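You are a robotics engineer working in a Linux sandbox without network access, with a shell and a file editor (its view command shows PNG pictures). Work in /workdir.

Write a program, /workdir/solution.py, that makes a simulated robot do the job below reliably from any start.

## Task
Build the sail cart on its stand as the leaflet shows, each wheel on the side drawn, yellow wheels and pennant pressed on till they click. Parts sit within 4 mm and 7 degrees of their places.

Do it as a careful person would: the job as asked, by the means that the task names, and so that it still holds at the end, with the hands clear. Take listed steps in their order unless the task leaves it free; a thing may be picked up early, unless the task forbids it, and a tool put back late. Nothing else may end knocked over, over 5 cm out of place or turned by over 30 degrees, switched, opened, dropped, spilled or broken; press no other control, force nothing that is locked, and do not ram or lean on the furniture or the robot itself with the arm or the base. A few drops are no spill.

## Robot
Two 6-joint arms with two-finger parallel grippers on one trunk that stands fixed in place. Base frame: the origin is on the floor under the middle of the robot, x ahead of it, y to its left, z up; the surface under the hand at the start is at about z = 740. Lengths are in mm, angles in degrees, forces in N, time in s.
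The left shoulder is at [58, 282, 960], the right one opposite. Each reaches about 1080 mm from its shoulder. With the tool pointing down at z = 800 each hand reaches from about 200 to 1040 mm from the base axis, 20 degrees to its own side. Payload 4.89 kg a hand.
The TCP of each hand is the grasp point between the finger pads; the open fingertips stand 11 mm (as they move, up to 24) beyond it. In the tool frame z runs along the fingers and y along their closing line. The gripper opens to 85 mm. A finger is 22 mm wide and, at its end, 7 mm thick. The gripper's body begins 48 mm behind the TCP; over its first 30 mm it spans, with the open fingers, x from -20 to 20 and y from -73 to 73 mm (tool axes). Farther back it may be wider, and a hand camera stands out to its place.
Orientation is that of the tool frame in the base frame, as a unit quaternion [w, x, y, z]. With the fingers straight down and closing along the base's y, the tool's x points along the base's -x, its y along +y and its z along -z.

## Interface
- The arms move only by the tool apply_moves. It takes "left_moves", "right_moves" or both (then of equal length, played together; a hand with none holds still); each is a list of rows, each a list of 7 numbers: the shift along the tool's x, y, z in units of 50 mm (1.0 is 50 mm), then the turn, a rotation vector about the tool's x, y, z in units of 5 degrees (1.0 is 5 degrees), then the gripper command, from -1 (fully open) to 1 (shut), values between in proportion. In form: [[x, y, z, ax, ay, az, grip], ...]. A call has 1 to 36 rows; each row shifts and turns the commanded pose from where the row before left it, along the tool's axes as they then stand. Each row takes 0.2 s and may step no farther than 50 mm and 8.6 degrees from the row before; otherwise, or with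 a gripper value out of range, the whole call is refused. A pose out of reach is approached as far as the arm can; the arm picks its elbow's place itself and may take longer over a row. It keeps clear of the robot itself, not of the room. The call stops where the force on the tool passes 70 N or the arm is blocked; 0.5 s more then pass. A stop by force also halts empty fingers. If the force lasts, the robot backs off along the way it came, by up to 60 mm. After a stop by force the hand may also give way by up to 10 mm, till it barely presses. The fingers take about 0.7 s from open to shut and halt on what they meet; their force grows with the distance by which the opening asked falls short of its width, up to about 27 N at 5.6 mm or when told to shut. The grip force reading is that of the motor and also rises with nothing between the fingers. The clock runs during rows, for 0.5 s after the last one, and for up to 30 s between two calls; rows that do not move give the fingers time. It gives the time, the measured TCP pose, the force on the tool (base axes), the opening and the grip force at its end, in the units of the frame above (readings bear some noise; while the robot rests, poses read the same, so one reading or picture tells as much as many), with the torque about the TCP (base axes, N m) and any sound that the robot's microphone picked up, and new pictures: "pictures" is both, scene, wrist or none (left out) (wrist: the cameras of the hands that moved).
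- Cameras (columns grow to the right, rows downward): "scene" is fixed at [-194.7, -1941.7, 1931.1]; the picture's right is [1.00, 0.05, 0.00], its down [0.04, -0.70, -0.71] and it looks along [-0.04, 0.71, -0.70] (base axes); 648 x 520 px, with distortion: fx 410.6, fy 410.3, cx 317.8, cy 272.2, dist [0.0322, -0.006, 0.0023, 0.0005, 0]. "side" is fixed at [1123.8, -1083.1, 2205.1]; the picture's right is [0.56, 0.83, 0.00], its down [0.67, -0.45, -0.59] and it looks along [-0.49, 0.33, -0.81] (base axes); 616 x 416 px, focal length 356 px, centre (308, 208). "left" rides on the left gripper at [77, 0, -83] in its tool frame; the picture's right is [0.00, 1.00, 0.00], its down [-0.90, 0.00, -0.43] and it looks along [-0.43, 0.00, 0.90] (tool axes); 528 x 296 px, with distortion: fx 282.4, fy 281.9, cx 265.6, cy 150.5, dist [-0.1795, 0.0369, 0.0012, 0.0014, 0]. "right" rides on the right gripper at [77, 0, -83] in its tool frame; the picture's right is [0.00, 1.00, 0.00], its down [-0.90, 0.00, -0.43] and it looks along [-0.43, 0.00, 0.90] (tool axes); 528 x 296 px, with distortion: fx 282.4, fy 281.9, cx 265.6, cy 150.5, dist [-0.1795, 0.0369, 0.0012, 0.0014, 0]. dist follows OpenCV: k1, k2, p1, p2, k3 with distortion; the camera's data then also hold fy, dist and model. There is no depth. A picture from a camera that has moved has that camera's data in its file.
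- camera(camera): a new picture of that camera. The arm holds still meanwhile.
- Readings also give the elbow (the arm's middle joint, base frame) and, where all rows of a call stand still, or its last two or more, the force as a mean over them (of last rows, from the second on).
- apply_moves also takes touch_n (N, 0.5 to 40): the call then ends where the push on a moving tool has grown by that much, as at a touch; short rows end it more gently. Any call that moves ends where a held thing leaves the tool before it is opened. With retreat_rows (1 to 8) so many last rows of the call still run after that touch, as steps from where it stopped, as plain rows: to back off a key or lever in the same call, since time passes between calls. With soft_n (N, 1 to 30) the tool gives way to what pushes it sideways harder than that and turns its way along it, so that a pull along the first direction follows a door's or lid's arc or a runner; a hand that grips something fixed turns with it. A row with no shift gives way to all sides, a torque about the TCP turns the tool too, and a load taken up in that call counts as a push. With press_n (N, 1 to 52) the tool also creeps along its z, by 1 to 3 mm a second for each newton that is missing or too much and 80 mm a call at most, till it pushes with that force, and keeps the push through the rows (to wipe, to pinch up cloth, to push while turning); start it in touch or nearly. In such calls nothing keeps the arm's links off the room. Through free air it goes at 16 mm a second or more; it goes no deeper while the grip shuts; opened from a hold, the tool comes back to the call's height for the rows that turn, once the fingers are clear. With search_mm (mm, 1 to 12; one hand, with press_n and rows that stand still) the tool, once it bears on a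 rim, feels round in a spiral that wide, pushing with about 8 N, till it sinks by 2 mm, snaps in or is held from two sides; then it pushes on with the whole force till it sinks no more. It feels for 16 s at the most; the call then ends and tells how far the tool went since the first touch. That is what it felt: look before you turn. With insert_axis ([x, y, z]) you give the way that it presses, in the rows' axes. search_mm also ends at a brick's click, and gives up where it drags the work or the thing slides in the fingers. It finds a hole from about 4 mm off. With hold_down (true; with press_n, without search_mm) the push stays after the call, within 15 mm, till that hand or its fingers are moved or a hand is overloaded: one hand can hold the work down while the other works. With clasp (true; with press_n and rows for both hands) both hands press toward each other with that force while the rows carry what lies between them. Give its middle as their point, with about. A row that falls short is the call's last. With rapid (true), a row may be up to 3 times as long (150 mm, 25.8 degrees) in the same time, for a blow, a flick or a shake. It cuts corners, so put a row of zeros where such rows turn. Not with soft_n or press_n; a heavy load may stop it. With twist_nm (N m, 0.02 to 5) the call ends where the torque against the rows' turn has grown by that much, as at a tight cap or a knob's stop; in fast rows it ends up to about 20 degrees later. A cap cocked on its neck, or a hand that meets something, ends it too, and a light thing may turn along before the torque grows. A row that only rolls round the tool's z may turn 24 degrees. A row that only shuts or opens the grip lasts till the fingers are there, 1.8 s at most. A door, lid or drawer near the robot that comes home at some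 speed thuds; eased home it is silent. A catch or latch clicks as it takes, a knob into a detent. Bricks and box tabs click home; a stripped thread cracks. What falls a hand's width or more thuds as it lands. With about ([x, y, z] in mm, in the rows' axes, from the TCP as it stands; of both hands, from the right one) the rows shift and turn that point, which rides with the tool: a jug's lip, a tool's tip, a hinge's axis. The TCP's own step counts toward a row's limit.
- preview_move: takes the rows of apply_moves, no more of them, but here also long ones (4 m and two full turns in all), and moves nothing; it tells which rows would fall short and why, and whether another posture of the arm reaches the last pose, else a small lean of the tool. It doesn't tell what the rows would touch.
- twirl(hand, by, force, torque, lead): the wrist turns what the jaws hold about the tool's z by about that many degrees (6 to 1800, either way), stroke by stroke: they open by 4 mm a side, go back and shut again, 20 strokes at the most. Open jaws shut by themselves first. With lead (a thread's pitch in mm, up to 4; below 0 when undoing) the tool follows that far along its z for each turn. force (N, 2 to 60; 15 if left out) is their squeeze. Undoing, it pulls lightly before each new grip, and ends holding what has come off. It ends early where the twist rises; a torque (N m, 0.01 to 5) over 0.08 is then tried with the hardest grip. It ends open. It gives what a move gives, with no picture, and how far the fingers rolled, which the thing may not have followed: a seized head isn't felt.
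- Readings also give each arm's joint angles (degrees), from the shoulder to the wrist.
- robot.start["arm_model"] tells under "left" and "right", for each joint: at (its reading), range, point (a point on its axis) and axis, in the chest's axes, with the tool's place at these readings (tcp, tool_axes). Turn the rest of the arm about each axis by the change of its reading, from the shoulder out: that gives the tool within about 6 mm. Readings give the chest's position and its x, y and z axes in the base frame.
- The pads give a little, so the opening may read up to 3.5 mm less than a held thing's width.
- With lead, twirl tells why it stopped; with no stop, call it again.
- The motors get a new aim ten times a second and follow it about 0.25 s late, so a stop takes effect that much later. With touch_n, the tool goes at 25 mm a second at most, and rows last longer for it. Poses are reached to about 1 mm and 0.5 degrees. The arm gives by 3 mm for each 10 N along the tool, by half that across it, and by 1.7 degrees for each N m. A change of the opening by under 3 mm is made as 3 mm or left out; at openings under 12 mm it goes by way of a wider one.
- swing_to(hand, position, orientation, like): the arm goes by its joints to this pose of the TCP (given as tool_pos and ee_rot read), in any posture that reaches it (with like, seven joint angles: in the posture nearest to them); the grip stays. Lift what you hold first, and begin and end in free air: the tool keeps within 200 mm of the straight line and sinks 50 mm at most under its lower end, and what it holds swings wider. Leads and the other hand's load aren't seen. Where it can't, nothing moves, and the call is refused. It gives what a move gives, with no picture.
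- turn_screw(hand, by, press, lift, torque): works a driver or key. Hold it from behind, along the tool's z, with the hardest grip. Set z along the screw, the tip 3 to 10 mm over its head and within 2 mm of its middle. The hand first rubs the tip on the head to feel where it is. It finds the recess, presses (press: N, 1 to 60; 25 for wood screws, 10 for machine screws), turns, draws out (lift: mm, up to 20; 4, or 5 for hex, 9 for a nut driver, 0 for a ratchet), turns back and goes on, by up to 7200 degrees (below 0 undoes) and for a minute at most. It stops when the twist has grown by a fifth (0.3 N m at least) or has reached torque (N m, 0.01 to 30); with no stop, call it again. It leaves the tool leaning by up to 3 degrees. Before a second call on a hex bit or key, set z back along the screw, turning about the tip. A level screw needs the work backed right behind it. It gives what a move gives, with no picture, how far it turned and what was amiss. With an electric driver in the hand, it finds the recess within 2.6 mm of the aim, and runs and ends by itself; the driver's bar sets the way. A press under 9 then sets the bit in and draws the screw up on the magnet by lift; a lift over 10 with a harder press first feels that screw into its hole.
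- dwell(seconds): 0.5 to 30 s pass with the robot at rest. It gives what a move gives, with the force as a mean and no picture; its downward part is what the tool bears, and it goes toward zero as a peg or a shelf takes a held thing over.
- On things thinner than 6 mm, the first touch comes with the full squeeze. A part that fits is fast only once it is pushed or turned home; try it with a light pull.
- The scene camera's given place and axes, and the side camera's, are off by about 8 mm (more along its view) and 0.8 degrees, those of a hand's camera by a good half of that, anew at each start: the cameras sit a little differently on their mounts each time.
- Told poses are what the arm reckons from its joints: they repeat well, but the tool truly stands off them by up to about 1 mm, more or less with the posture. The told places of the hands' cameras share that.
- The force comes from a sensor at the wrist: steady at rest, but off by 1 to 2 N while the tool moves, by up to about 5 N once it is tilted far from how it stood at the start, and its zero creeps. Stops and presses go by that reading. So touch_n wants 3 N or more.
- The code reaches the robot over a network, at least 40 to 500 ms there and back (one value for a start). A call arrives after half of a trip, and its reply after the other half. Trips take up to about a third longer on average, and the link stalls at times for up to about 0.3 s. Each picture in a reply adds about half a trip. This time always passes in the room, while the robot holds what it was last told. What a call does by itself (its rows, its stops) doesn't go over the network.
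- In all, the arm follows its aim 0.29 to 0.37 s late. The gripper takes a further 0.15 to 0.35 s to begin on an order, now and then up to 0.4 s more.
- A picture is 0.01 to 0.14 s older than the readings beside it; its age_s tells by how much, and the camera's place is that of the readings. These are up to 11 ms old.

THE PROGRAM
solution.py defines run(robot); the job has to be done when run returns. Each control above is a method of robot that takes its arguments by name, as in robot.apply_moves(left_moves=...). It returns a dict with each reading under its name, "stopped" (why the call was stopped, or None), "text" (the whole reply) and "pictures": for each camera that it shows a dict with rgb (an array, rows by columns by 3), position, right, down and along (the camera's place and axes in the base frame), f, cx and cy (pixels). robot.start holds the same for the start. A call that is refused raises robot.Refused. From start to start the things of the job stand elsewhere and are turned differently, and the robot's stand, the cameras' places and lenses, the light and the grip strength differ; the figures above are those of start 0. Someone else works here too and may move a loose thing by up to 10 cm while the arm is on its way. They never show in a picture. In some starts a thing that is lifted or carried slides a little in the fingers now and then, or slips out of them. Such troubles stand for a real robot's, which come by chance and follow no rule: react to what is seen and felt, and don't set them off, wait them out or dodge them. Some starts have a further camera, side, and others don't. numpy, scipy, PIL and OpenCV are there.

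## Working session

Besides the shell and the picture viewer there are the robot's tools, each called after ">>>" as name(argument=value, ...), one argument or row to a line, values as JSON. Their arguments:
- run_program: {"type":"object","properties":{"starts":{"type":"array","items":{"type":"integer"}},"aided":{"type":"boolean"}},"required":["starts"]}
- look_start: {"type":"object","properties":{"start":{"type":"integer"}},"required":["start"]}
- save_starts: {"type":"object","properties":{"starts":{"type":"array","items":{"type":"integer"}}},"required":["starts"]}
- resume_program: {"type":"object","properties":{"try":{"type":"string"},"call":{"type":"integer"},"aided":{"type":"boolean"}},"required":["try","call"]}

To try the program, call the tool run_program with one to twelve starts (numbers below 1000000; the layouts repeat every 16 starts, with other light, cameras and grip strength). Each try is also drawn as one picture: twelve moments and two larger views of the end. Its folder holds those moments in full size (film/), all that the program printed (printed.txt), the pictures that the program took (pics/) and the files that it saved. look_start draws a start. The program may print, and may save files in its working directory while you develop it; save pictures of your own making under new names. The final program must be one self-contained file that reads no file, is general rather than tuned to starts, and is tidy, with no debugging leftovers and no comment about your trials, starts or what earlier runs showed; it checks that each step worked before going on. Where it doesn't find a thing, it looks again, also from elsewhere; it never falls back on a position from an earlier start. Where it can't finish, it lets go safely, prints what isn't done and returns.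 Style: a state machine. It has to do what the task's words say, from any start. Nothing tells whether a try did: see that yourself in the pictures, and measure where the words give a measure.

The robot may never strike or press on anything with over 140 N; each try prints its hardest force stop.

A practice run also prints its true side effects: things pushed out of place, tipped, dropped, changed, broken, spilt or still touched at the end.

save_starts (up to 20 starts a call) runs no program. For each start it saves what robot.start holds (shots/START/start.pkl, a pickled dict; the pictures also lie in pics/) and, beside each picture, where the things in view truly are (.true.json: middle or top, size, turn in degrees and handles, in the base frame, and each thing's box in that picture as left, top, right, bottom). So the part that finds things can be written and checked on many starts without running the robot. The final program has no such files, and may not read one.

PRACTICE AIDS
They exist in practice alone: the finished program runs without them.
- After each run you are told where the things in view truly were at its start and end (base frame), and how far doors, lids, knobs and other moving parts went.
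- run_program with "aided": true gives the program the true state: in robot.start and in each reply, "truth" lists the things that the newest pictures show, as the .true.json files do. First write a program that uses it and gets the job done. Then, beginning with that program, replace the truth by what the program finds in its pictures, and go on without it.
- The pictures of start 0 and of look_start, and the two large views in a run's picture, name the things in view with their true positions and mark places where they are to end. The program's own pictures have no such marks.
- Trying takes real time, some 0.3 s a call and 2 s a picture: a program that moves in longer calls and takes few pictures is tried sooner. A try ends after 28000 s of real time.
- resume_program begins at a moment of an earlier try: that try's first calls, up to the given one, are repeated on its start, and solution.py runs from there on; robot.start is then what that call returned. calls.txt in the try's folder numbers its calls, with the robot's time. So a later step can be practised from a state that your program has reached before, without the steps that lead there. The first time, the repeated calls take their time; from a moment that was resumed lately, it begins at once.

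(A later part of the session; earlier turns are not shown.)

```bash
cd /workdir; grep -B2 -A2 CONTACT runs/022_start15/log.txt | cut -c1-230; tail -3 runs/022_start15/log.txt
```

```text
[0 t0 w26] right [-12.   69.5  55.5  15.   90.    0. ] dj [-0.1 -0.   0.1  0.1 -0.1  0. ] err [-0.36 -0.43 -0.17] elbow [451.1, -496.9, 1109.0] 
[0 t0 w27] right [-12.    69.94  55.06  15.    90.     0.  ] dj [-0.1  -0.14  0.04 -0.1  -0.1   0.  ] err [-0.44  0.2   1.83] elbow [452.0, -497.0, 1107.0] the right wrist leant on something, up to 15 N
[0 t0 w27] CONTACT 35 110 90 787 [[ 765. -570.  881.]
 [ 792. -439.  881.]
 [ 759. -432.  787.]] [-1.2 -2.1  2.6]
--
[0 t0 w42] right [-12.    72.45  52.55 -15.    90.     0.  ] dj [-0.1   0.15 -0.45  0.    0.   -0.2 ] err [ 0.66 -0.73 -0.28] elbow [457.9, -498.0, 1087.0] 
[0 t0 w43] right [-12.    72.88  52.12 -15.    90.     0.  ] dj [-0.1   0.02 -0.42 -0.2   0.   -0.2 ] err [ 0.25 -0.53  2.32] elbow [458.9, -498.0, 1085.0] the right wrist leant on something, up to 21 N
[0 t0 w43] CONTACT 35 140 90 796 [[ 771. -571.  860.]
 [ 799. -440.  860.]
 [ 724. -424.  796.]] [ 0.3 -2.4  2. ]
--
[0 t0 w57] right [-12.   77.4  47.6 -40.   90.    0. ] dj [-0.1  0.1 -0.2  0.   0.  -0.2] err [ 0.2  -0.98 -0.05] elbow [467.1, -500.0, 1052.0] 
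[0 t0 w58] right [-12.    77.81  47.19 -40.    90.     0.  ] dj [-0.1  -0.01 -0.19 -0.1   0.   -0.2 ] err [ 0.15 -0.94  1.15] elbow [468.1, -499.9, 1050.0] the right wrist leant on something, up to 8 N
[0 t0 w58] CONTACT 35 165 90 799 [[ 780. -573.  825.]
 [ 808. -442.  825.]
 [ 714. -422.  799.]] [ 0.9 -2.3  1.4]
--
[0 t0 w62] right [-12.    54.82  70.18   5.   140.     0.  ] dj [  0.    -0.02   0.12 -40.8  -45.1   -0.1 ] err [ 44.87 158.24 203.23] elbow [401.1, -486.1, 1204.9] 
[0 t0 w63] right [-12.    66.21  58.79   5.   140.     0.  ] dj [  0.   -11.31  11.51 -40.8  -45.    -0.1 ] err [  4.68 167.17 275.72] elbow [401.9, -485.0, 1204.1] 
[0 t0 w63] CONTACT 35 120 140 820 [[ 754. -568.  907.]
 [ 782. -437.  907.]
 [ 733. -426.  820.]] [ 1.  -2.2  1.5]
 [ 782. -437.  907.]
 [ 733. -426.  820.]] [ 1.  -2.2  1.5]
[0 t0 w64] right [-12.    54.82  70.18   5.   140.     0.  ] dj [  4.9    0.18 -10.68 -51.2  -46.6   -4.7 ] err [ 78.47 204.04 265.23] elbow [405.8, -456.0, 1203.9] 
```

```bash
cd /workdir; grep -n 'arm_balls' src/*.py; cat ed.py; cat src/8_job.py | head -250
```

```text
src/3_kin.py:56:def arm_balls(hand, T):
src/5_world.py:228:        balls, radii = arm_balls(hand.name, poses)
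src/5_world.py:231:            theirs, their_radii = arm_balls(OTHER[hand.name], other[1])
class F:
    def __init__(s,n): s.p=f'/workdir/src/{n}.py'; s.s=open(s.p).read()
    def r(s,a,b):
        assert s.s.count(a)==1,(s.p,s.s.count(a),a); s.s=s.s.replace(a,b); return s
    def cut(s,a,b,new):
        i=s.s.index(a); j=s.s.index(b,i) if b else len(s.s); s.s=s.s[:i]+new+s.s[j:]; return s
    def w(s): open(s.p,'w').write(s.s)


# ---------------------------------------------------------------- the state machine

PATIENCE = 90
PUSHED, CLICKING, ON_AXLE = (AXLE, BEAD, WHEEL, PENNANT), (WHEEL, PENNANT), (BEAD, WHEEL)
BOARD_SPOTS = (110, -90), (110, 90), (340, 90), (340, -90), (-150, -90), (-150, 90), (-390, 90), (-390, -90)
TABLE_SPOTS = (0, -160), (350, -160), (560, -90), (560, 120), (420, 260), (-420, 260), (-560, 120), (-560, -90), (-350, -160)


def lane(part):
    """The space, in the cart's frame, that has to be free of loose things for a part to be fitted."""
    x = part.goal[0, 3]
    spans = {AXLE: [(44, -168, -25)], BEAD: [(26, 25, 90), (20, -95, -25)], WHEEL: [(44, 25, 92), (20, -95, -25)]}
    return [Shape([Solid(box((x - w, x + w), (near, far), (-48, 60)))]) for w, near, far in spans.get(part.kind, [])]


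class Job(Rig):
    """Each state is a method that does its step, checks it, and gives the next state."""

    def __init__(self, robot):
        super().__init__(robot)
        self.part = self.choice = self.passing = self.worker = None
        self.pictures, self.sought, self.park_it = [], [], False
        self.centrings, self.stock_due = 0, 3

    def run(self):
        """Steps through the states; after a failed step it recovers, and where it makes no headway it gives up."""
        state, steps, left = self.survey, 0, len(self.parts)
        while state:
            try:
                state = state()
            except Exception as trouble:
                print(f'{state.__name__}: {trouble}')
                state = {self.give_up: self.finish, self.finish: None}.get(state, self.recover)
            steps, left = steps + 1 if len(self.to_do()) == left else 0, len(self.to_do())
            if steps == PATIENCE and state:
                state = self.give_up
        if left:
            print('Not done:', ', '.join(part.kind.name for part in self.to_do()))

    # ---- helpers

    def to_do(self):
        return [part for part in self.parts if not part.done]

    def lanes(self, parts):
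        return [(shape, self.cart.pose) for part in parts for shape in lane(part)]

    def blockers(self):
        """The loose parts that lie in the lane of the one at hand."""
        return [part for part in self.loose() if gaps(apply(part.pose, part.kind.shape.cloud), self.lanes([self.part])).min() < 2]

    def way_in(self):
        return inward(self.part, self.target(self.part))

    def seat_tool(self, short):
        """The tool pose that puts the held part so far short of its target."""
        part = self.part
        return moved(alike(part.kind, self.target(part), part.pose) @ inv(part.place), -self.way_in() * short)

    def shortfall(self):
        return self.misfit(self.part)[0]

    def is_in(self, part):
        """Whether a part is on its way in or home, rather than lying loose."""
        short, beside, turned = self.misfit(part)
        depth = abs(part.kind.travel) - 2 if part.kind in PUSHED else 3
        play, slant = {BEAD: (9, 180), WHEEL: (3, 6)}.get(part.kind, (6, 12))
        return -4 < short < depth and beside < play and turned < slant

    def examine(self, part):
        """Takes two close pictures of a loose part; tells whether they show it."""
        hand = self.nearer_hand(part.centre)
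        self.go_home(self.other(hand))
        self.ready(hand, 85)
        self.worker, self.pictures = hand, self.view_part(hand, part, [])
        self.pictures += self.view_part(hand, part, self.pictures)
        return bool(self.pictures) and self.sight(part, self.pictures)

    def leads(self, part):
        """Yields poses at which a missing part may lie, looking farther and farther afield."""
        rounds = [(BOARD_SPOTS, -Z), (TABLE_SPOTS, -Z), (BOARD_SPOTS, Y - Z), (BOARD_SPOTS, -Y - Z)]
        if part.last_seen is not None:
            spot = apply(inv(self.cart.stand) @ part.last_seen, part.kind.centre)[:2]
            rounds = [(spot + [(0, -60), (0, 60)], -Z), (spot + [(-90, 0), (90, 0)], 0.5 * X - Z), *rounds]
        if part.kind in HOMES:
            yield self.haunt(part)
        tried = []
        for spots, slant in rounds:
            pictures = self.overviews(spots, slant)
            for least in 0.6, 0.3:
                for T in self.finds(part.kind, pictures, least):
                    if all(norm(apply(T, part.kind.centre) - place) > 15 for place in tried):
                        tried.append(apply(T, part.kind.centre))
                        yield T

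    def grip(self, hand, grasp):
        """Shuts the fingers, and opens them again unless they hold something of the grasp's width."""
        self.fingers(hand, 0)
        if not max(grasp.width - 4, 0.8) < hand.opening < grasp.width + 3:
            self.fingers(hand, spread(grasp.width, 3))
            raise Trouble(f'the {self.part.kind.name} is not between the fingers')

    def let_go(self, hand, carrier):
        """Opens the fingers, leaves the part to the other hand, the cart or the room, and draws the hand back."""
        part = self.held(hand)
        part.put(part.pose, carrier)
        hand.refuge = backed(hand.aim, STANDOFF)
        self.fingers(hand, spread(hand.opening + 0.5, 4))
        self.slide(hand, hand.refuge, 8)

    def put_away(self, hand):
        """Sets the held part down on free board."""
        part = self.held(hand)
        tool = self.parking(part, self.lanes(self.to_do()))
        if tool is None:
            raise Trouble(f'no place to set the {part.kind.name} down')
        self.travel(hand, moved(tool, 15 * Z))
        self.feel(hand, moved(tool, -4 * Z), 4, 2)
        self.slide(hand, hand.pose)
        self.let_go(hand, None)

    def lay_on(self, choices, way, run_up):
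        """Sets a hand's fingertips just behind a part, by the first choice that it can get to; gives the hand, if any."""
        for _, hand, grasp, tool in choices[:6]:
            self.ready(hand, grasp.opening)
            if self.reach(hand, moved(tool, -run_up * way)):
                hand.refuge = hand.aim
                self.slide(hand, moved(tool, -2 * way), 4)
                return hand

    def get_behind(self, hands, part, beside=None):
        """Makes one of the hands ready to push a part the rest of its way in, a bead with the rod between the fingers; gives that hand."""
        way, depth, opening = inward(part, self.target(part)), max(self.misfit(part)[0], 0), 8 * (part.kind is BEAD)
        hand = self.lay_on(self.presses(hands, part, part.pose[:3, 3], way, depth, 14, beside, opening), way, 14)
        if not hand:
            raise Trouble(f'no room to push the {part.kind.name}')
        return hand

    def back_up(self, hand, axle, depth):
        """Pushes an axle home with the fingertips and leaves them behind it, clear of the other hand that comes so much nearer."""
        way, other, short = inward(axle, self.target(axle)), self.other(hand), max(self.misfit(axle)[0], 0)
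        self.get_behind([hand], axle, [(other.shape, moved(other.pose, -way * d)) for d in (0, depth)])
        self.feel(hand, moved(hand.aim, way * (short + 1.8)), 5, 1.3)
        axle.put(moved(axle.pose, way * short), self.cart)

    def taker_tool(self):
        """The tool pose for taking the held part over that leaves the most room between the hands; None if there is too little."""
        part, shifts = self.part, np.mgrid[-1.5:1.6:0.5, 0:1, -1.5:1.6:0.5].reshape(3, -1).T
        tools = part.pose @ self.passing.tool @ pose(shifts)
        room = gap_between(part.grasp.width, self.passing.taker.grasp.width, inv(part.carrier.pose) @ tools, 0)
        best = (np.minimum(room, 1.5) - 0.3 * norm(shifts)).argmax()
        return tools[best] if room[best] > 0.4 else None

    def press_home(self, hand):
        """Pushes in small steps till the part clicks or gives way; behind a wheel the other hand pushes back."""
        part, way, helper = self.part, self.way_in(), self.other(hand)
        pushes = {hand: way, helper: -way} if part.kind is WHEEL else {hand: way}
        starts = {each: each.pose for each in pushes}
        for _ in range(14):
            gone = max((each.pose - starts[each])[:3, 3] @ push for each, push in pushes.items())
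            if 'snap' in self.heard or abs(hand.force @ way) > 36 or gone > 4.5:
                break
            paths = {each: [moved(each.aim, push * step) for step in (1.1, 2.2, 2.2)] for each, push in pushes.items()}
            if self.call(paths)['stopped']:
                break
        part.clicked = 'snap' in self.heard
        self.call({each: [moved(each.pose, -0.5 * push)] * 2 for each, push in pushes.items()})

    # ---- states

    def survey(self):
        """Finds the chassis, calibrates both hand cameras on it, and looks the board over for the parts."""
        for hand in self.hands:
            hand.camera = Camera() if self.setbacks else hand.camera
        T = self.cart and self.cart.stand
        if T is None:
            T = self.find_cart([self.snap(hand, self.robot.start['pictures'][hand.name]) for hand in self.hands])
        for x, y in (450, 250), (550, 350), (380, 300):
            if T is None:
                for hand in self.hands:
                    self.slide(hand, pose((x, y * SIDE[hand.name], 1100), DOWN), 40)
                T = self.find_cart([self.snap(hand) for hand in self.hands])
        if T is None:
            raise Trouble('the chassis cannot be found')
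        self.cart = Cart(T)
        self.agree_on_cart([self.calibrate(hand) for hand in self.hands])
        self.identify(self.overviews(BOARD_SPOTS))
        self.surveyed, self.setbacks = True, 0
        return self.choose

    def choose(self):
        """Takes up the next part of the leaflet; but first one that is missing, or a loose one that lies in its way."""
        if not self.to_do():
            return self.finish
        if self.setbacks >= self.stock_due:
            return self.take_stock
        self.part, self.park_it = self.to_do()[0], False
        missing = [part for part in self.to_do() if part.place is None and (part is self.part or part not in self.sought)]
        if missing:
            self.part = missing[0]
            return self.search
        twin = next((part for part in self.blockers() if part.kind is self.part.kind), None)
        if twin and not self.part.carrier:
            self.part.place, twin.place = twin.place, self.part.place
        blocker = next((part for part in self.blockers() if part is not self.part), None)
        if blocker:
            self.part, self.park_it = blocker, True
        return self.check if self.part.carrier else self.inspect

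    def take_stock(self):
        """Looks the board over anew, since something may have been moved into the way."""
        self.stock_due = self.setbacks + 3
        pictures = self.overviews(BOARD_SPOTS)
        for part in self.loose():
            chosen = self.best_pictures(part.kind, part.centre, pictures, self.things(part))
            if chosen and part.kind not in HOMES and not self.sight(part, chosen):
                part.lose()
        self.identify(pictures)
        return self.choose

    def search(self):
        """Looks for a missing part, and takes a close look at whatever may be it."""
        part = self.part
        for T in self.leads(part):
            part.place = T
            if self.examine(part):
                return self.choose
            part.place = None
        self.sought.append(part)
        return self.give_up if self.sought.count(part) > 1 else self.choose

    def inspect(self):
        """Looks at the part from close by."""
        part = self.part
        if not self.examine(part):
            part.lose()
            return self.choose
        if part is self.to_do()[0] and self.is_in(part):
            part.put(part.pose, self.cart)
            return self.check
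        return self.plan

    def plan(self):
        """Finds a way to take the part and fit it; failing that, to lay it or its neighbour elsewhere first."""
        part = self.part
        self.leeway = np.clip(apply(inv(self.cart.stand), part.points)[:, 1].max() + 20 - LEAFLET.low[1], 0, 60)
        self.choice = None if self.park_it else self.plan_pick(part)
        if not self.choice:
```

```bash
cd /workdir; sed -n 251,500p src/8_job.py
```

```text
            self.setbacks += not self.park_it
            self.choice, self.park_it = cheapest(self.picks(part)), True
        if self.choice:
            return self.pick
        for other in sorted(self.loose(), key=lambda other: norm(other.centre - part.centre))[1:4]:
            if self.picks(other) and self.picks(part, other):
                self.part = other
                return self.inspect
        return self.nudge

    def nudge(self):
        """Pushes a part that the fingers cannot get round into the open."""
        part, self.setbacks = self.part, self.setbacks + 1
        for hand in self.hands:
            self.go_home(hand)
        for way, length, choices in islice(self.nudges(part), 8):
            hand = self.lay_on(choices, way, 4)
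            if hand:
                self.feel(hand, moved(hand.aim, way * (length + 2)), 6, 2.5)
                part.put(moved(part.pose, (hand.pose - hand.refuge)[:3, 3] - 4 * way))
                self.slide(hand, hand.refuge)
                return self.choose
        raise Trouble(f'no way to take the {part.kind.name}')

    def pick(self):
        """Goes to the part, takes a last look, grips it and lifts it."""
        part, (_, hand, grasp, tool) = self.part, self.choice
        self.go_home(self.other(hand))
        self.ready(hand, grasp.opening)
        self.travel(hand, backed(tool, STANDOFF))
        hand.refuge, grip, picture = hand.aim, inv(part.pose) @ tool, self.snap(hand)
        if not (self.still_there(part, picture) and self.sight(part, [picture, *self.pictures])):
            return self.inspect
        change = untwist(inv(tool) @ part.pose @ grip)
        if norm(change[:3]) > 4 or norm(change[3:]) > 30:
            return self.inspect
        tool = part.pose @ grip
        self.slide(hand, backed(tool, 12), 6, touch_n=10)
        if self.feel(hand, tool, 8, 3) and norm((hand.pose - tool)[:3, 3]) > 2:
            raise Trouble(f'the fingers met something on the way to the {part.kind.name}')
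        self.grip(hand, grasp)
        part.grasp, hand.refuge = grasp, moved(hand.aim, Z * (38 if part.kind in (MAST, SAIL) else 20))
        part.put(part.pose, hand)
        self.slide(hand, hand.refuge, 8)
        return self.set_down if self.park_it else self.carry

    def set_down(self):
        """Lays the held part on free board, to be taken anew later."""
        self.put_away(self.part.carrier)
        return self.choose

    def carry(self):
        """Brings the held part to its place, or to where the other hand can take it over."""
        part, hand = self.part, self.part.carrier
        self.go_home(self.other(hand))
        found = self.plan_carry(part)
        if not found:
            self.setbacks += 1
            return self.set_down
        choice, self.passing = found
        if self.passing:
            self.travel(hand, self.passing.place @ inv(part.place))
            return self.hand_over
        self.travel(hand, moved(choice.tool, -self.way_in() * (abs(part.kind.travel) + HOVER)))
        return self.align

    def hand_over(self):
        """Measures the part in the hand, and has the other hand take it."""
        part, giver, taker = self.part, self.part.carrier, self.other(self.part.carrier)
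        self.ready(taker, 85)
        pictures = [self.snap(giver)]
        pictures += self.view_part(taker, part, pictures)
        if not self.sight(part, pictures):
            raise Trouble(f'the {part.kind.name} is not seen in the hand')
        grasp, tool = self.passing.taker.grasp, self.taker_tool()
        self.ready(taker, spread(grasp.width, 5))
        if tool is None or not self.reach(taker, backed(tool, STANDOFF)):
            raise Trouble('the hands have no room for the hand-over')
        taker.refuge = taker.aim
        tool = self.taker_tool() if self.sight(part, [self.snap(taker), self.snap(giver), *pictures[1:]]) else None
        if tool is None:
            raise Trouble(f'the {part.kind.name} has shifted in the hand')
        self.slide(taker, backed(tool, 14))
        if self.feel(taker, tool, 5, 2.5):
            raise Trouble('the hands met in the hand-over')
        self.grip(taker, grasp)
        part.grasp, taker.refuge = grasp, None
        self.let_go(giver, taker)
        return self.carry

    def align(self):
        """Measures the held part and its place with both hands' cameras."""
        part, hand, helper = self.part, self.part.carrier, self.other(self.part.carrier)
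        way, length = self.way_in(), abs(part.kind.travel)
        joint = apply(self.target(part), part.kind.mouth) - way * length
        points = joint + np.vstack([ring(9, -1, 8), ring(7, -HOVER, 8), ring(2, 0, 4)]) @ turn_onto(Z, way).T
        self.ready(helper, 85)
        pictures = [self.snap(hand)]
        telling = pictures * bool(pictures[0].shows(points[-4:], [(part.kind.shape, part.pose)]).all())
        for _ in range(2):
            picture = self.look(helper, points, [], novelty(joint, telling + pictures[1:], way))
            pictures += [picture] * bool(picture)
        if len(pictures) < 2 or not self.measure(pictures, part):
            raise Trouble(f'the {part.kind.name} is not seen in the hand')
        change = untwist(inv(hand.pose) @ self.seat_tool(length + HOVER))
        return self.insert if norm(change[:3]) < 5 and norm(change[3:]) < (8 if part.kind is BEAD else 4) else self.carry

    def insert(self):
        """Puts the part in, feeling for what stops it; the other hand keeps an axle from backing out."""
        part, hand, helper = self.part, self.part.carrier, self.other(self.part.carrier)
        length = abs(part.kind.travel)
        if part.kind in ON_AXLE:
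            self.back_up(helper, part.base, self.shortfall() + 2)
        else:
            self.go_home(helper)
        way, hand.refuge, self.heard = self.way_in(), self.seat_tool(length + HOVER), ''
        self.slide(hand, hand.refuge, 5)
        self.settle(hand, self.seat_tool(length + 1.5), way)
        for force in 3.5, 4.5:
            if self.shortfall() > length - 2.5:
                self.feel(hand, moved(hand.aim, way * (self.shortfall() - length + 5.5)), force, 1.1)
        if self.shortfall() > length - 2.5:
            self.call({hand: [hand.aim] * 3}, press_n=6, search_mm=2.5, insert_axis=(way @ hand.aim[:3, :3]).tolist())
        if self.shortfall() > length - 2.5:
            raise Trouble(f'the {part.kind.name} does not go in')
        ends = moved(hand.aim, np.outer(np.linspace(self.shortfall() + 0.3, 0, 12), way))
        end = ends[(clearance(hand.shape, ends, self.obstacles(part)) > 0).argmax()]
        if norm((end - hand.aim)[:3, 3]) > 0.8:
            self.feel(hand, end, 6, 4 if length > 30 else 1.2)
        if self.shortfall() > {BEAD: 13, WHEEL: 2.5}.get(part.kind, max(length / 2, 7)):
            raise Trouble(f'the {part.kind.name} sticks on its way in')
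        if part.kind in CLICKING:
            self.press_home(hand)
        return self.release

    def release(self):
        """Leaves the part on the cart."""
        part, hand, helper = self.part, self.part.carrier, self.other(self.part.carrier)
        self.worker, short = hand, max(self.shortfall(), 0) * (part.kind in PUSHED)
        self.let_go(hand, self.cart)
        part.put(moved(self.target(part), -self.way_in() * short), self.cart)
        if part.kind in ON_AXLE:
            self.slide(helper, helper.refuge)
        return self.check

    def check(self):
        """Looks whether the part sits where it should."""
        part, hand = self.part, self.worker
        pictures, slack = [self.snap(hand)], 2.7 + 3 * min(self.setbacks, 4) * (part.kind is BEAD)
        self.go_home(self.other(hand))
        for _ in range(2):
            pictures += self.view_part(hand, part, pictures)
            seen = self.measure(pictures, part)
            home = seen and self.is_in(part) and self.shortfall() < slack
            if part.clicked or home and part.kind not in CLICKING:
                part.put(alike(part.kind, part.pose, self.target(part)) if home else self.target(part), self.cart)
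                part.done, self.setbacks, self.centrings, self.stock_due = True, 0, 0, 3
                last_click = part.kind in CLICKING and all(each.kind is not WHEEL for each in self.to_do())
                return self.review if last_click or abs(self.cart.creep) > 6 else self.choose
        self.setbacks += 1
        if seen and self.is_in(part):
            return self.push if self.setbacks < self.stock_due else self.choose
        part.put(part.pose) if seen else part.lose()
        return self.choose

    def push(self):
        """Pushes a part that isn't quite home the rest of the way with the fingertips."""
        part, way, depth = self.part, self.way_in(), max(self.shortfall(), 0)
        for hand in self.hands:
            self.go_home(hand)
        self.worker = hand = self.get_behind(self.hands, part)
        pushers, self.heard = [hand], ''
        if part.kind in ON_AXLE:
            pushers.append(self.other(hand))
            self.back_up(pushers[1], part.base, depth + 4)
        self.feel(hand, moved(hand.aim, way * (depth + 2)), 6, 1.3)
        if part.kind in CLICKING:
            self.press_home(hand)
        part.put(self.target(part), self.cart)
        for hand in pushers:
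            self.slide(hand, hand.refuge)
        return self.check

    def review(self):
        """Looks whether the chassis still lies in the middle of its stand, on which it creeps as parts are pressed on."""
        cart = self.cart
        picture = self.look(self.worker, apply(cart.pose, CHASSIS.cloud[::90]), [cart], lambda views: 6 * views[:, 2, 2])
        self.measure_cart([picture] if picture else [self.snap(self.worker)])
        return self.centre if abs(cart.creep) > (1.5 if self.to_do() else 2.5) and self.centrings < 3 else self.choose

    def centre(self):
        """Pushes the chassis back to the middle of its stand."""
        cart, self.centrings = self.cart, self.centrings + 1
        way, length = -np.sign(cart.creep) * cart.pose[:3, 0], abs(cart.creep)
        for hand in self.hands:
            self.go_home(hand)
        middle, corner = apply(cart.pose, [(0, 0, -6), (0, 21, -6)])
        choices = self.presses(self.hands, cart, middle, way, length, 14) or self.presses(self.hands, cart, corner, way, length, 14)
        hand = self.lay_on(choices, way, 14)
        if not hand:
            return self.choose
        self.feel(hand, moved(hand.aim, way * (length + 2)), 6, 1.3)
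        cart.pose, self.worker = moved(cart.pose, way * length), hand
        self.slide(hand, hand.refuge)
        return self.review

    def recover(self):
        """Backs the hands off from what they were at, and goes on with the part that is held, or from the start of a step."""
        held = next((part for part in self.parts if part.carrier in self.hands), None)
        self.setbacks += self.part is None or self.part.place is not None
        for hand in sorted(self.hands, key=lambda hand: bool(self.held(hand))):
            refuge, hand.refuge = hand.refuge, None
            if hand.order == 1 and hand.opening > 1 and not self.held(hand):
                self.fingers(hand, spread(hand.opening, 4))
            if refuge is not None:
                self.slide(hand, refuge, 8)
        if not self.surveyed:
            return self.survey
        if held:
            self.part = held
            return self.set_down if self.park_it or self.setbacks % (6 if held.kind in HOMES else 3) == 0 else self.carry
        return self.choose

    def give_up(self):
        """Lays down what the hands hold."""
        for hand in self.hands:
            if self.held(hand):
                self.go_home(self.other(hand))
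                self.put_away(hand)
        return self.finish

    def finish(self):
        """Takes the hands clear."""
        for hand in self.hands if self.cart else ():
            self.go_home(hand)


def run(robot):
    Job(robot).run()
```

```bash
cd /workdir; cat src/4_vision.py
```

```text
# ---------------------------------------------------------------- pictures, and fitting the models to them

BOARD_RGB = np.array([92., 103., 112.])
HUES = {'red': (358, 12, 0.33), 'orange': (21, 10, 0.28), 'brown': (16, 11, 0.25), 'wood': (41, 14, 0.13),
        'timber': (29, 23, 0.17), 'yellow': (50, 8, 0.55), 'green': (132, 22, 0.25), 'teal': (172, 16, 0.35),
        'blue': (219, 14, 0.42), 'purple': (266, 20, 0.25)}
CANVAS = np.array([660, 372])
FREE, RESTING = (15, 15, 15, 20, 20, 20), (15, 15, 0.8, 1.5, 1.5, 20)


class Unknown:
    """A pose to be estimated: a guess, changed by three shifts and three turns in a frame, each with a spread."""

    def __init__(self, guess, spread, frame=None):
        self.frame = guess if frame is None else frame
        self.rest, self.spread, self.change = inv(self.frame) @ guess, np.array(spread, float), np.zeros(6)

    @property
    def value(self):
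        return self.frame @ twist(self.change) @ self.rest


class Camera:
    """What is learnt about a hand's camera: how it sits on the hand, its colour cast, and how far off its arm reckons."""

    def __init__(self):
        self.mount, self.gain, self.offset = Unknown(CAMERA, (6, 6, 6, 1, 1, 1)), None, np.zeros(3)


class Picture:
    """A hand camera's picture, freed of distortion. hands lists the grippers as they stood, as (shape, pose)."""

    def __init__(self, data, camera, hands):
        self.camera, self.hands, self.masks = camera, hands, {}
        axes = Rotation.from_matrix(np.array([data['right'], data['down'], data['along']]).T).as_matrix()
        self.tool = pose(data['position'] + camera.offset, axes) @ inv(CAMERA)
        self.slip = Unknown(np.eye(4), (0.3, 0.3, 0.3, 0.05, 0.05, 0.05))
        self.f = data['f']
        lens = np.array([[self.f, 0, data['cx']], [0, data.get('fy', self.f), data['cy']], [0, 0, 1]])
        ideal = np.array([[self.f, 0, CANVAS[0] / 2], [0, self.f, CANVAS[1] / 2], [0, 0, 1]])
        u, v = cv2.initUndistortRectifyMap(lens, np.array(data.get('dist', np.zeros(5))), None, ideal, CANVAS, cv2.CV_32FC1)
        height, width = data['rgb'].shape[:2]
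        self.framed = (u > 1) & (u < width - 2) & (v > 1) & (v < height - 2)
        rgb = cv2.remap(data['rgb'].astype(np.float32), u, v, cv2.INTER_CUBIC, borderMode=cv2.BORDER_REPLICATE)
        if camera.gain is None:
            camera.gain = 128 / np.median(rgb[self.framed], 0)
        self.glare = rgb.max(2) > 250
        self.rgb = cv2.GaussianBlur(rgb * camera.gain.astype(np.float32), (0, 0), 0.6)

    @property
    def view(self):
        return self.tool @ self.slip.value @ self.camera.mount.value

    @property
    def eye(self):
        return self.view[:3, 3]

    def project(self, points):
        local = apply(inv(self.view), points)
        return local[..., :2] / np.maximum(local[..., 2:], 1) * self.f + CANVAS / 2

    def ray(self, pixel):
        return unit(self.view[:3, :3] @ np.append((pixel - CANVAS / 2) / self.f, 1))

    def on_level(self, pixel, z):
        ray = self.ray(pixel)
        return self.eye + ray * (z - self.eye[2]) / min(ray[2], -0.05)

    def shows(self, points, bodies=(), margin=0.):
        """Which of the points are in the picture and hidden by neither a hand nor one of the bodies."""
        u, v = np.clip(self.project(points), 0, CANVAS - 1).astype(int).T
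        framed = self.framed[v, u] & (u > 0) & (v > 0) & (u < CANVAS[0] - 1) & (v < CANVAS[1] - 1)
        return framed & ~hidden(self.eye, points, self.hands, 0.7) & ~hidden(self.eye, points, bodies, margin)

    def cover(self, bodies, chosen=lambda solid, distance: True):
        """The pixels that the bodies' chosen pieces take up."""
        mask, back = np.zeros(CANVAS[::-1], np.uint8), inv(self.view)
        for shape, T in bodies:
            for solid in shape.solids:
                local = apply(back @ T, solid.points)
                if local[:, 2].min() > 5 and chosen(solid, norm(local.mean(0))):
                    fill(mask, local[:, :2] / local[:, 2:] * self.f + CANVAS / 2, 1)
        return mask

    @cached_property
    def open(self):
        """The pixels that show the room rather than a hand."""
        return self.framed & (cv2.dilate(self.cover(self.hands), np.ones((3, 3))) == 0)

    def likeness(self, colour, distance=None):
        """From 0 to 1, how well each pixel has the colour. White is what is lighter than all round it, in bead-sized spots."""
        spot = colour == 'white' and int(5.5 * self.f / (distance or self.eye[2] - BOARD_Z)) * 4 + 1
        if (colour, spot) not in self.masks:
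            hue, saturation, value = cv2.split(cv2.cvtColor(np.maximum(self.rgb, 1), cv2.COLOR_RGB2HSV))
            if spot:
                smooth = cv2.GaussianBlur(value, (0, 0), 1.2)
                ground = np.max([cv2.morphologyEx(smooth, cv2.MORPH_OPEN, probe) for probe in probes(spot)], 0)
                level = np.maximum(1.12 * ground, (ground + cv2.dilate(value, np.ones((spot // 2,) * 2))) / 2)
                terms = [(value / level - 1) / 0.08 + 0.5, (0.17 - saturation) / 0.06 + 0.5]
            else:
                middle, tolerance, least = HUES[colour]
                terms = [(tolerance - np.abs((hue - middle + 180) % 360 - 180)) / 5 + 0.5, (saturation - least) / 0.1 + 0.5]
                if colour in ('wood', 'timber'):
                    terms = [np.maximum(np.minimum(*terms), 0.55 * self.glare), (0.6 - saturation * (colour == 'wood')) / 0.1 + 0.5]
            self.masks[colour, spot] = np.clip(np.minimum(*terms), 0, 1).astype(np.float32)
        return self.masks[colour, spot]

    def edges(self, shape, T, bodies, reach):
        """Points on the shape's edges, the edges' normals in the picture, where they show within reach, and how clearly."""
        points, along, outward, owner = shape.visible(apply(inv(T), self.eye), 2.5 / self.f)
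        points = apply(T, points)
        keep = self.shows(points, bodies, 0.2) if len(points) else np.zeros(0, bool)
        points, along, outward, owner = points[keep], along[keep] @ T[:3, :3].T, outward[keep] @ T[:3, :3].T, owner[keep]
        pixels = self.project(points)
        if not len(points):
            return points, pixels, pixels, np.zeros(0)
        tangent = unit(self.project(points + along * 0.01) - pixels)
        normal = tangent[:, ::-1] * (-1, 1)
        normal *= np.where(((self.project(points + outward * 0.01) - pixels) * normal).sum(1) < 0, -1, 1)[:, None]
        steps = np.arange(-reach - 2, reach + 2.01, 0.5)
        lines = pixels[:, None] + steps[:, None] * normal[:, None]

        def profile(image, which=slice(None)):
            maps = [(lines[which] + k * tangent[which, None]).astype(np.float32) for k in (-1, 0, 1)]
            return sum(cv2.remap(image, m[..., 0], m[..., 1], cv2.INTER_CUBIC) for m in maps) / 3

        colours = profile(self.rgb)
        slope = norm(colours[:, 4:-2] - colours[:, 2:-4])
        score = np.sqrt(slope) * np.exp(-0.5 * (steps[3:-3] / (0.7 * reach)) ** 2)
        for i, solid in enumerate(shape.solids):
            which = (owner == i) & (norm(outward) > 0)
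            if solid.colour in HUES and which.any():
                like = np.clip(profile(self.likeness(solid.colour), which), 0, 1)
                score[which] *= (0.15 + like[:, :-6]) * (1.4 - like[:, 6:])
        peaks = (slope[:, 1:-1] >= slope[:, :-2]) & (slope[:, 1:-1] > slope[:, 2:]) & (slope[:, 1:-1] > 5)
        best = (score[:, 1:-1] * peaks).argmax(1) + 1
        a, b, c = (slope[np.arange(len(best)), best + k] for k in (-1, 0, 1))
        offset = steps[best + 3] + np.clip(0.25 * (a - c) / (a - 2 * b + c - 1e-6), -0.5, 0.5)
        return points, normal, pixels + offset[:, None] * normal, np.minimum(b / 25, 1) * peaks.any(1)


def probes(size):
    """Shapes that fit into broad or long patches, but not into a spot of this size: a square, and lines twice as long."""
    ends = np.rint(size * (turn(Z, np.arange(0, 180, 18)) @ X)[:, :2]).astype(int)
    return [np.ones((size, size))] + [cv2.line(np.zeros((2 * size + 1,) * 2, np.uint8), size - end, size + end, 1) for end in ends]


def fill(mask, corners, value):
    hull = cv2.convexHull(np.clip(corners * 16, -1e5, 1e5).astype(np.int32))
    cv2.fillConvexPoly(mask, hull, value, shift=4)


def fit(pictures, things, bodies=(), reaches=(6, 4, 2.5, 1.5, 1.5), mounts=False):
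    """Fits things, given as (shape, Unknown), to the pictures' edges; gives the share of each one's edges that agree."""
    unknowns = [u for _, u in things] + [p.slip for p in pictures] + [p.camera.mount for p in pictures if mounts]
    unknowns = list(dict.fromkeys(unknowns))
    columns = {u: slice(6 * i, 6 * i + 6) for i, u in enumerate(unknowns)}
    prior = np.concatenate([u.spread for u in unknowns]) ** -2.
    for picture in pictures:
        picture.slip.change = np.zeros(6)
    for reach in reaches:
        rows, errors, trusts, agree, seen = [], [], [], np.zeros(len(things)), np.full(len(things), 1e-6)
        placed = [(shape, u.value) for shape, u in things]
        for picture in pictures:
            for i, (shape, u) in enumerate(things):
                points, normal, found, clear = picture.edges(*placed[i], [*bodies, *placed[:i], *placed[i + 1:]], reach)
                pixels = picture.project(points)
                pull = np.stack([((picture.project(points + 0.01 * axis) - pixels) * normal).sum(1) / 0.01 for axis in (X, Y, Z)], 1)
                J = np.zeros((len(points), len(prior)))
                for v, frame, sign in [(u, u.frame, 1), (picture.slip, picture.tool, -1), (picture.camera.mount, picture.tool @ CAMERA, -1)]:
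                    if v in columns:
                        lever = np.radians(np.cross(points - apply(frame, v.change[:3]), pull))
                        J[:, columns[v]] = sign * np.c_[pull @ frame[:3, :3], lever @ frame[:3, :3]]
                rows.append(J)
                errors.append(((pixels - found) * normal).sum(1))
                trusts.append(clear)
                agree[i] += np.exp(-0.5 * (errors[-1] / 0.8) ** 2) @ np.sqrt(clear)
                seen[i] += len(clear)
        J, error, trust = np.vstack(rows), np.concatenate(errors), np.concatenate(trusts)
        change, step = np.concatenate([u.change for u in unknowns]), np.zeros(len(prior))
        for scale in np.linspace(0.5, 0.2, 6) * reach:
            weight = trust / (1 + ((error + J @ step) / scale) ** 2) / max(0.6, 0.3 * reach) ** 2
            step = -np.linalg.solve(J.T @ (J * weight[:, None]) + np.diag(prior), J.T @ (weight * error) + prior * change)
        for u in unknowns:
            u.change = u.change + step[columns[u]]
    return agree / seen


class Window:
    """A small piece of a picture round a place, with the evidence for and against a kind's colours."""

    def __init__(self, picture, kind, place, search, bodies):
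        self.picture, self.kind, self.back, distance = picture, kind, inv(picture.view), norm(place - picture.eye)
        pixel = picture.project(place)
        pixels_per_mm = picture.f / distance * (1 + (norm(pixel - CANVAS / 2) / picture.f) ** 2)
        radius = (kind.shape.radius + norm(kind.centre - kind.shape.middle)) * pixels_per_mm * 1.1
        self.scale = min((12 + 5 * np.sqrt(kind.shape.radius)) / radius, 1.5)
        self.half, self.pad = int(radius * self.scale) + 2, int(search * pixels_per_mm * self.scale) + 1
        self.corner = pixel - (self.half + self.pad) / self.scale
        covered = picture.cover(bodies, lambda solid, far: far < distance or solid.colour in kind.colours)
        known = (picture.open & (covered == 0)).astype(np.float32)
        warp, size = np.c_[np.eye(2), -self.corner] * self.scale, (2 * (self.half + self.pad) + 1,) * 2
        self.known = cv2.warpAffine(known, warp, size)
        self.evidence = np.dstack([cv2.warpAffine((2 * picture.likeness(c, distance) - 1) * known, warp, size) for c in kind.colours])

    def draw(self, T, pad):
        """The kind's colours at this pose, in a window with this much padding; white shows only where it faces up."""
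        shape, size, eye = self.kind.shape, 2 * (self.half + pad) + 1, apply(inv(T), self.picture.eye)
        labels, camera = np.zeros((size, size), np.uint8), self.back @ T

        def paint(points, label):
            local = apply(camera, points)
            pixels = local[:, :2] / np.maximum(local[:, 2:], 1) * self.picture.f + CANVAS / 2
            fill(labels, (pixels - self.corner) * self.scale + pad - self.pad, label)

        for solid in sorted(shape.solids, key=lambda solid: -solid.heights(eye).max()):
            points = solid.points
            if solid.colour == 'white':
                lit = (solid.planes[:, :3] @ T[2, :3] > 0.35) & (solid.heights(eye) > 0)
                points = points[(solid.heights(points)[:, lit] > -0.01).any(1)]
            if len(points):
                paint(points, self.kind.colours.index(solid.colour) + 1 if solid.colour else 0)
        for outline, normal in shape.rims:
            if (eye - outline[0]) @ normal > 0:
                paint(outline, 0)
        return (labels[..., None] == np.arange(1, len(self.kind.colours) + 1)).astype(np.float32)

    def slide(self, T):
        """The best overlap as the drawing slides over the window, and the ray to the part's centre there."""
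        _, score, _, at = cv2.minMaxLoc(cv2.matchTemplate(self.evidence, self.draw(T, 0), cv2.TM_CCORR))
        pixel = self.picture.project(apply(T, self.kind.centre)) + (np.array(at) - self.pad) / self.scale
        return score, self.picture.ray(pixel)

    def overlap(self, T):
        """The areas where the drawing and the colours agree, that either takes up, and of the whole drawing."""
        drawn = self.draw(T, self.pad)
        halo = cv2.dilate(drawn, np.ones((9, 9))).reshape(drawn.shape) - drawn
        present = (self.evidence + self.known[..., None]) / 2
        return np.array([(drawn * present).sum(), (drawn * self.known[..., None] + halo * present).sum(), drawn.sum()])


def agreement(windows, T):
    """From 0 to 1, how well the colours bear out a pose."""
    shared, either, drawn = sum(window.overlap(T) for window in windows)
    return shared / max(either, 0.3 * drawn, 1)


def attitudes(kind, ups):
    """Rotations with each of these directions up, turned every way."""
    yaws = np.arange(0, 360, 6 if kind.shape.radius > 80 and len(ups) < 40 else 15 if len(ups) < 40 else 24)
    return np.vstack([turn(Z, yaws[:1] if kind.is_round and abs(up[2]) > 0.99 else yaws) @ turn_onto(up, Z) for up in ups])


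def all_ups(kind):
    k = np.arange(90) + 0.5
    z, around = (np.cos(np.radians(np.arange(0, 181, 4.5))), 0) if kind.is_round else (1 - k / 45, 2.39996 * k)
    return np.c_[np.sqrt(1 - z * z) * np.cos(around), np.sqrt(1 - z * z) * np.sin(around), z]


def candidates(kind, windows, place, rotations, floor, count):
    """The few poses whose colours fit best; with a floor's height, the part is taken to rest on it."""
    heights = (kind.centre - kind.shape.points) @ rotations[:, 2].T
    centres = np.tile(place, (len(rotations), 1))
    if floor is not None:
        centres[:, 2] = floor + heights.max(0)
    poses = pose(centres - rotations @ kind.centre, rotations)
    first = [windows[0].slide(T) for T in pose(place - rotations @ kind.centre, rotations)]
    scored = []
    for i in np.argsort([-score for score, _ in first])[:12 * count]:
        level = np.diag([0.001, 0.001, 0.001 if floor is None else 3])
        A, b = level.copy(), level @ centres[i]
        for window in windows:
            ray = window.slide(pose(place - rotations[i] @ kind.centre, rotations[i]))[1]
            across = np.eye(3) - np.outer(ray, ray)
            A, b = A + across, b + across @ window.picture.eye
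        poses[i, :3, 3] += np.linalg.solve(A, b) - centres[i]
        scored.append((-agreement(windows, poses[i]), i))
    chosen = []
    for _, i in sorted(scored):
        axes = slice(2, 3) if kind.is_round else slice(0, 3)
        if all(angle(rotations[i].T[axes], T[:3, :3].T[axes]).max() > 25 for T in chosen):
            chosen.append(poses[i])
    return chosen[:count]


def outline_matches(kind, pictures, T, spread, bodies, axes, count):
    """The few poses round T at which the part's edges fall on the clearest edges of the pictures."""
    frame = pose(apply(T, kind.centre), axes)
    steps = np.random.default_rng(0).normal(size=(4000, 6)) * np.array(spread) * 0.7
    changes, scores = frame @ pose(steps[:, :3], turn(steps[:, 3:], 1)) @ inv(frame), np.zeros(len(steps))
    for picture in pictures:
        points, normal, _, _ = picture.edges(kind.shape, T, bodies, 3)
        if len(points):
            pixels = picture.project(apply(changes, points))
            a, b = (cv2.remap(picture.rgb, *np.float32(pixels + side * normal).transpose(2, 0, 1), cv2.INTER_LINEAR) for side in (-1, 1))
            scores += np.minimum(norm(a - b) / 25, 1).sum(1)
    chosen = []
    for i in np.argsort(-scores)[:200]:
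        if all(norm((steps[i] - steps[k]) * (1, 1, 1, 0.1, 0.1, 0.1)) > 1.5 for k in chosen):
            chosen.append(i)
    return changes[chosen[:count]] @ T


def refine(kind, pictures, windows, T, spread, bodies, axes=np.eye(3)):
    """A pose fitted to the edges from a rough one, whose spread is given in these axes, and its merit from 0 to 1."""
    unknown = Unknown(T, spread, pose(apply(T, kind.centre), axes))
    reach = float(np.clip(round(0.2 * kind.shape.radius * pictures[0].f / norm(T[:3, 3] - pictures[0].eye)), 3, 10))
    edges = fit(pictures, [(kind.shape, unknown)], bodies, (reach, reach, min(reach, 4), 3, 2, 1.5, 1.5))[0]
    return (edges + agreement(windows, unknown.value)) / 2 if windows else edges, unknown.value


def relocate(kind, pictures, T, spread, bodies, axes=np.eye(3)):
    """The merit and the pose of a part that should be at T, but may have slid or turned; white is judged by its edges alone."""
    place = apply(T, kind.centre)
    windows = [Window(picture, kind, place, 15, bodies) for picture in pictures if kind.colour != 'white']
    best = refine(kind, pictures, windows, T, spread, bodies, axes)
    if best[0] < 0.8:
        turns = np.vstack([[np.eye(3)], *[turn(axis, np.arange(-3.5, 4) * size) for axis, size in zip(axes.T, spread[3:])]])
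        starts = candidates(kind, windows, place, turns @ T[:3, :3], None, 3) if windows else []
        for start in [*starts, *outline_matches(kind, pictures, T, spread, bodies, axes, 4 - len(starts))]:
            merit, found = refine(kind, pictures, windows, start, spread, bodies, axes)
            best = (merit, found) if merit > best[0] + 0.03 else best
    return best


def recognise(kind, pictures, place, bodies, floors, search=25):
    """The merit and the pose of a part that lies near the place, resting at one of the floors' heights or any other way."""
    best = 0, None
    for ups, level, spread in [(kind.rests, floor, RESTING) for floor in floors] + [(all_ups(kind), None, FREE)]:
        if level is None and (best[0] > 0.85 or floors and best[0] < 0.3):
            break
        windows = [Window(picture, kind, place, search, bodies) for picture in pictures]
        for T in candidates(kind, windows, place, attitudes(kind, ups), level, 4):
            merit, T = refine(kind, pictures, windows, T, spread, bodies)
            merit += 0.02 * (level is not None) + 0.02 * (T[2, 2] > 0.7)
            sunk = floors and apply(T, kind.shape.points)[:, 2].min() < min(floors) - 4
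            if merit > best[0] and not sunk:
                best = merit, T
        place = place if best[0] < 0.4 else apply(best[1], kind.centre)
    return best


def hole_votes(pictures, T, bodies):
    """How many more pictures speak for a yellow wheel's blind hole being on the side that its pose says, than against it."""
    votes = 0
    for picture, (z, side) in product(pictures, [(0.3, -1), (12.7, 1)]):
        points = apply(T, np.vstack([ring(radius, z, 8) for radius in (0, 1, 2, 7)]))
        if unit(picture.eye - points[0]) @ T[:3, 2] * side > 0.4 and picture.shows(points, bodies).all():
            u, v = np.rint(picture.project(points)).astype(int).T
            light = picture.rgb[v, u, 0]
            votes += side * np.sign(light[:24].min() - 0.8 * np.median(light[24:]))
    return votes


def blobs(picture, colour, ignore):
    """The middle pixel, the area and the length of each patch of a colour, leaving out the pixels to ignore."""
    mask = ((picture.likeness(colour) > 0.5) & picture.open & (ignore == 0)).astype(np.uint8)
    _, _, stats, middles = cv2.connectedComponentsWithStats(cv2.morphologyEx(mask, cv2.MORPH_CLOSE, np.ones((5, 5))))
    return [(middle, area, max(w, h)) for middle, (_, _, w, h, area) in zip(middles[1:], stats[1:]) if area > 12]
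```

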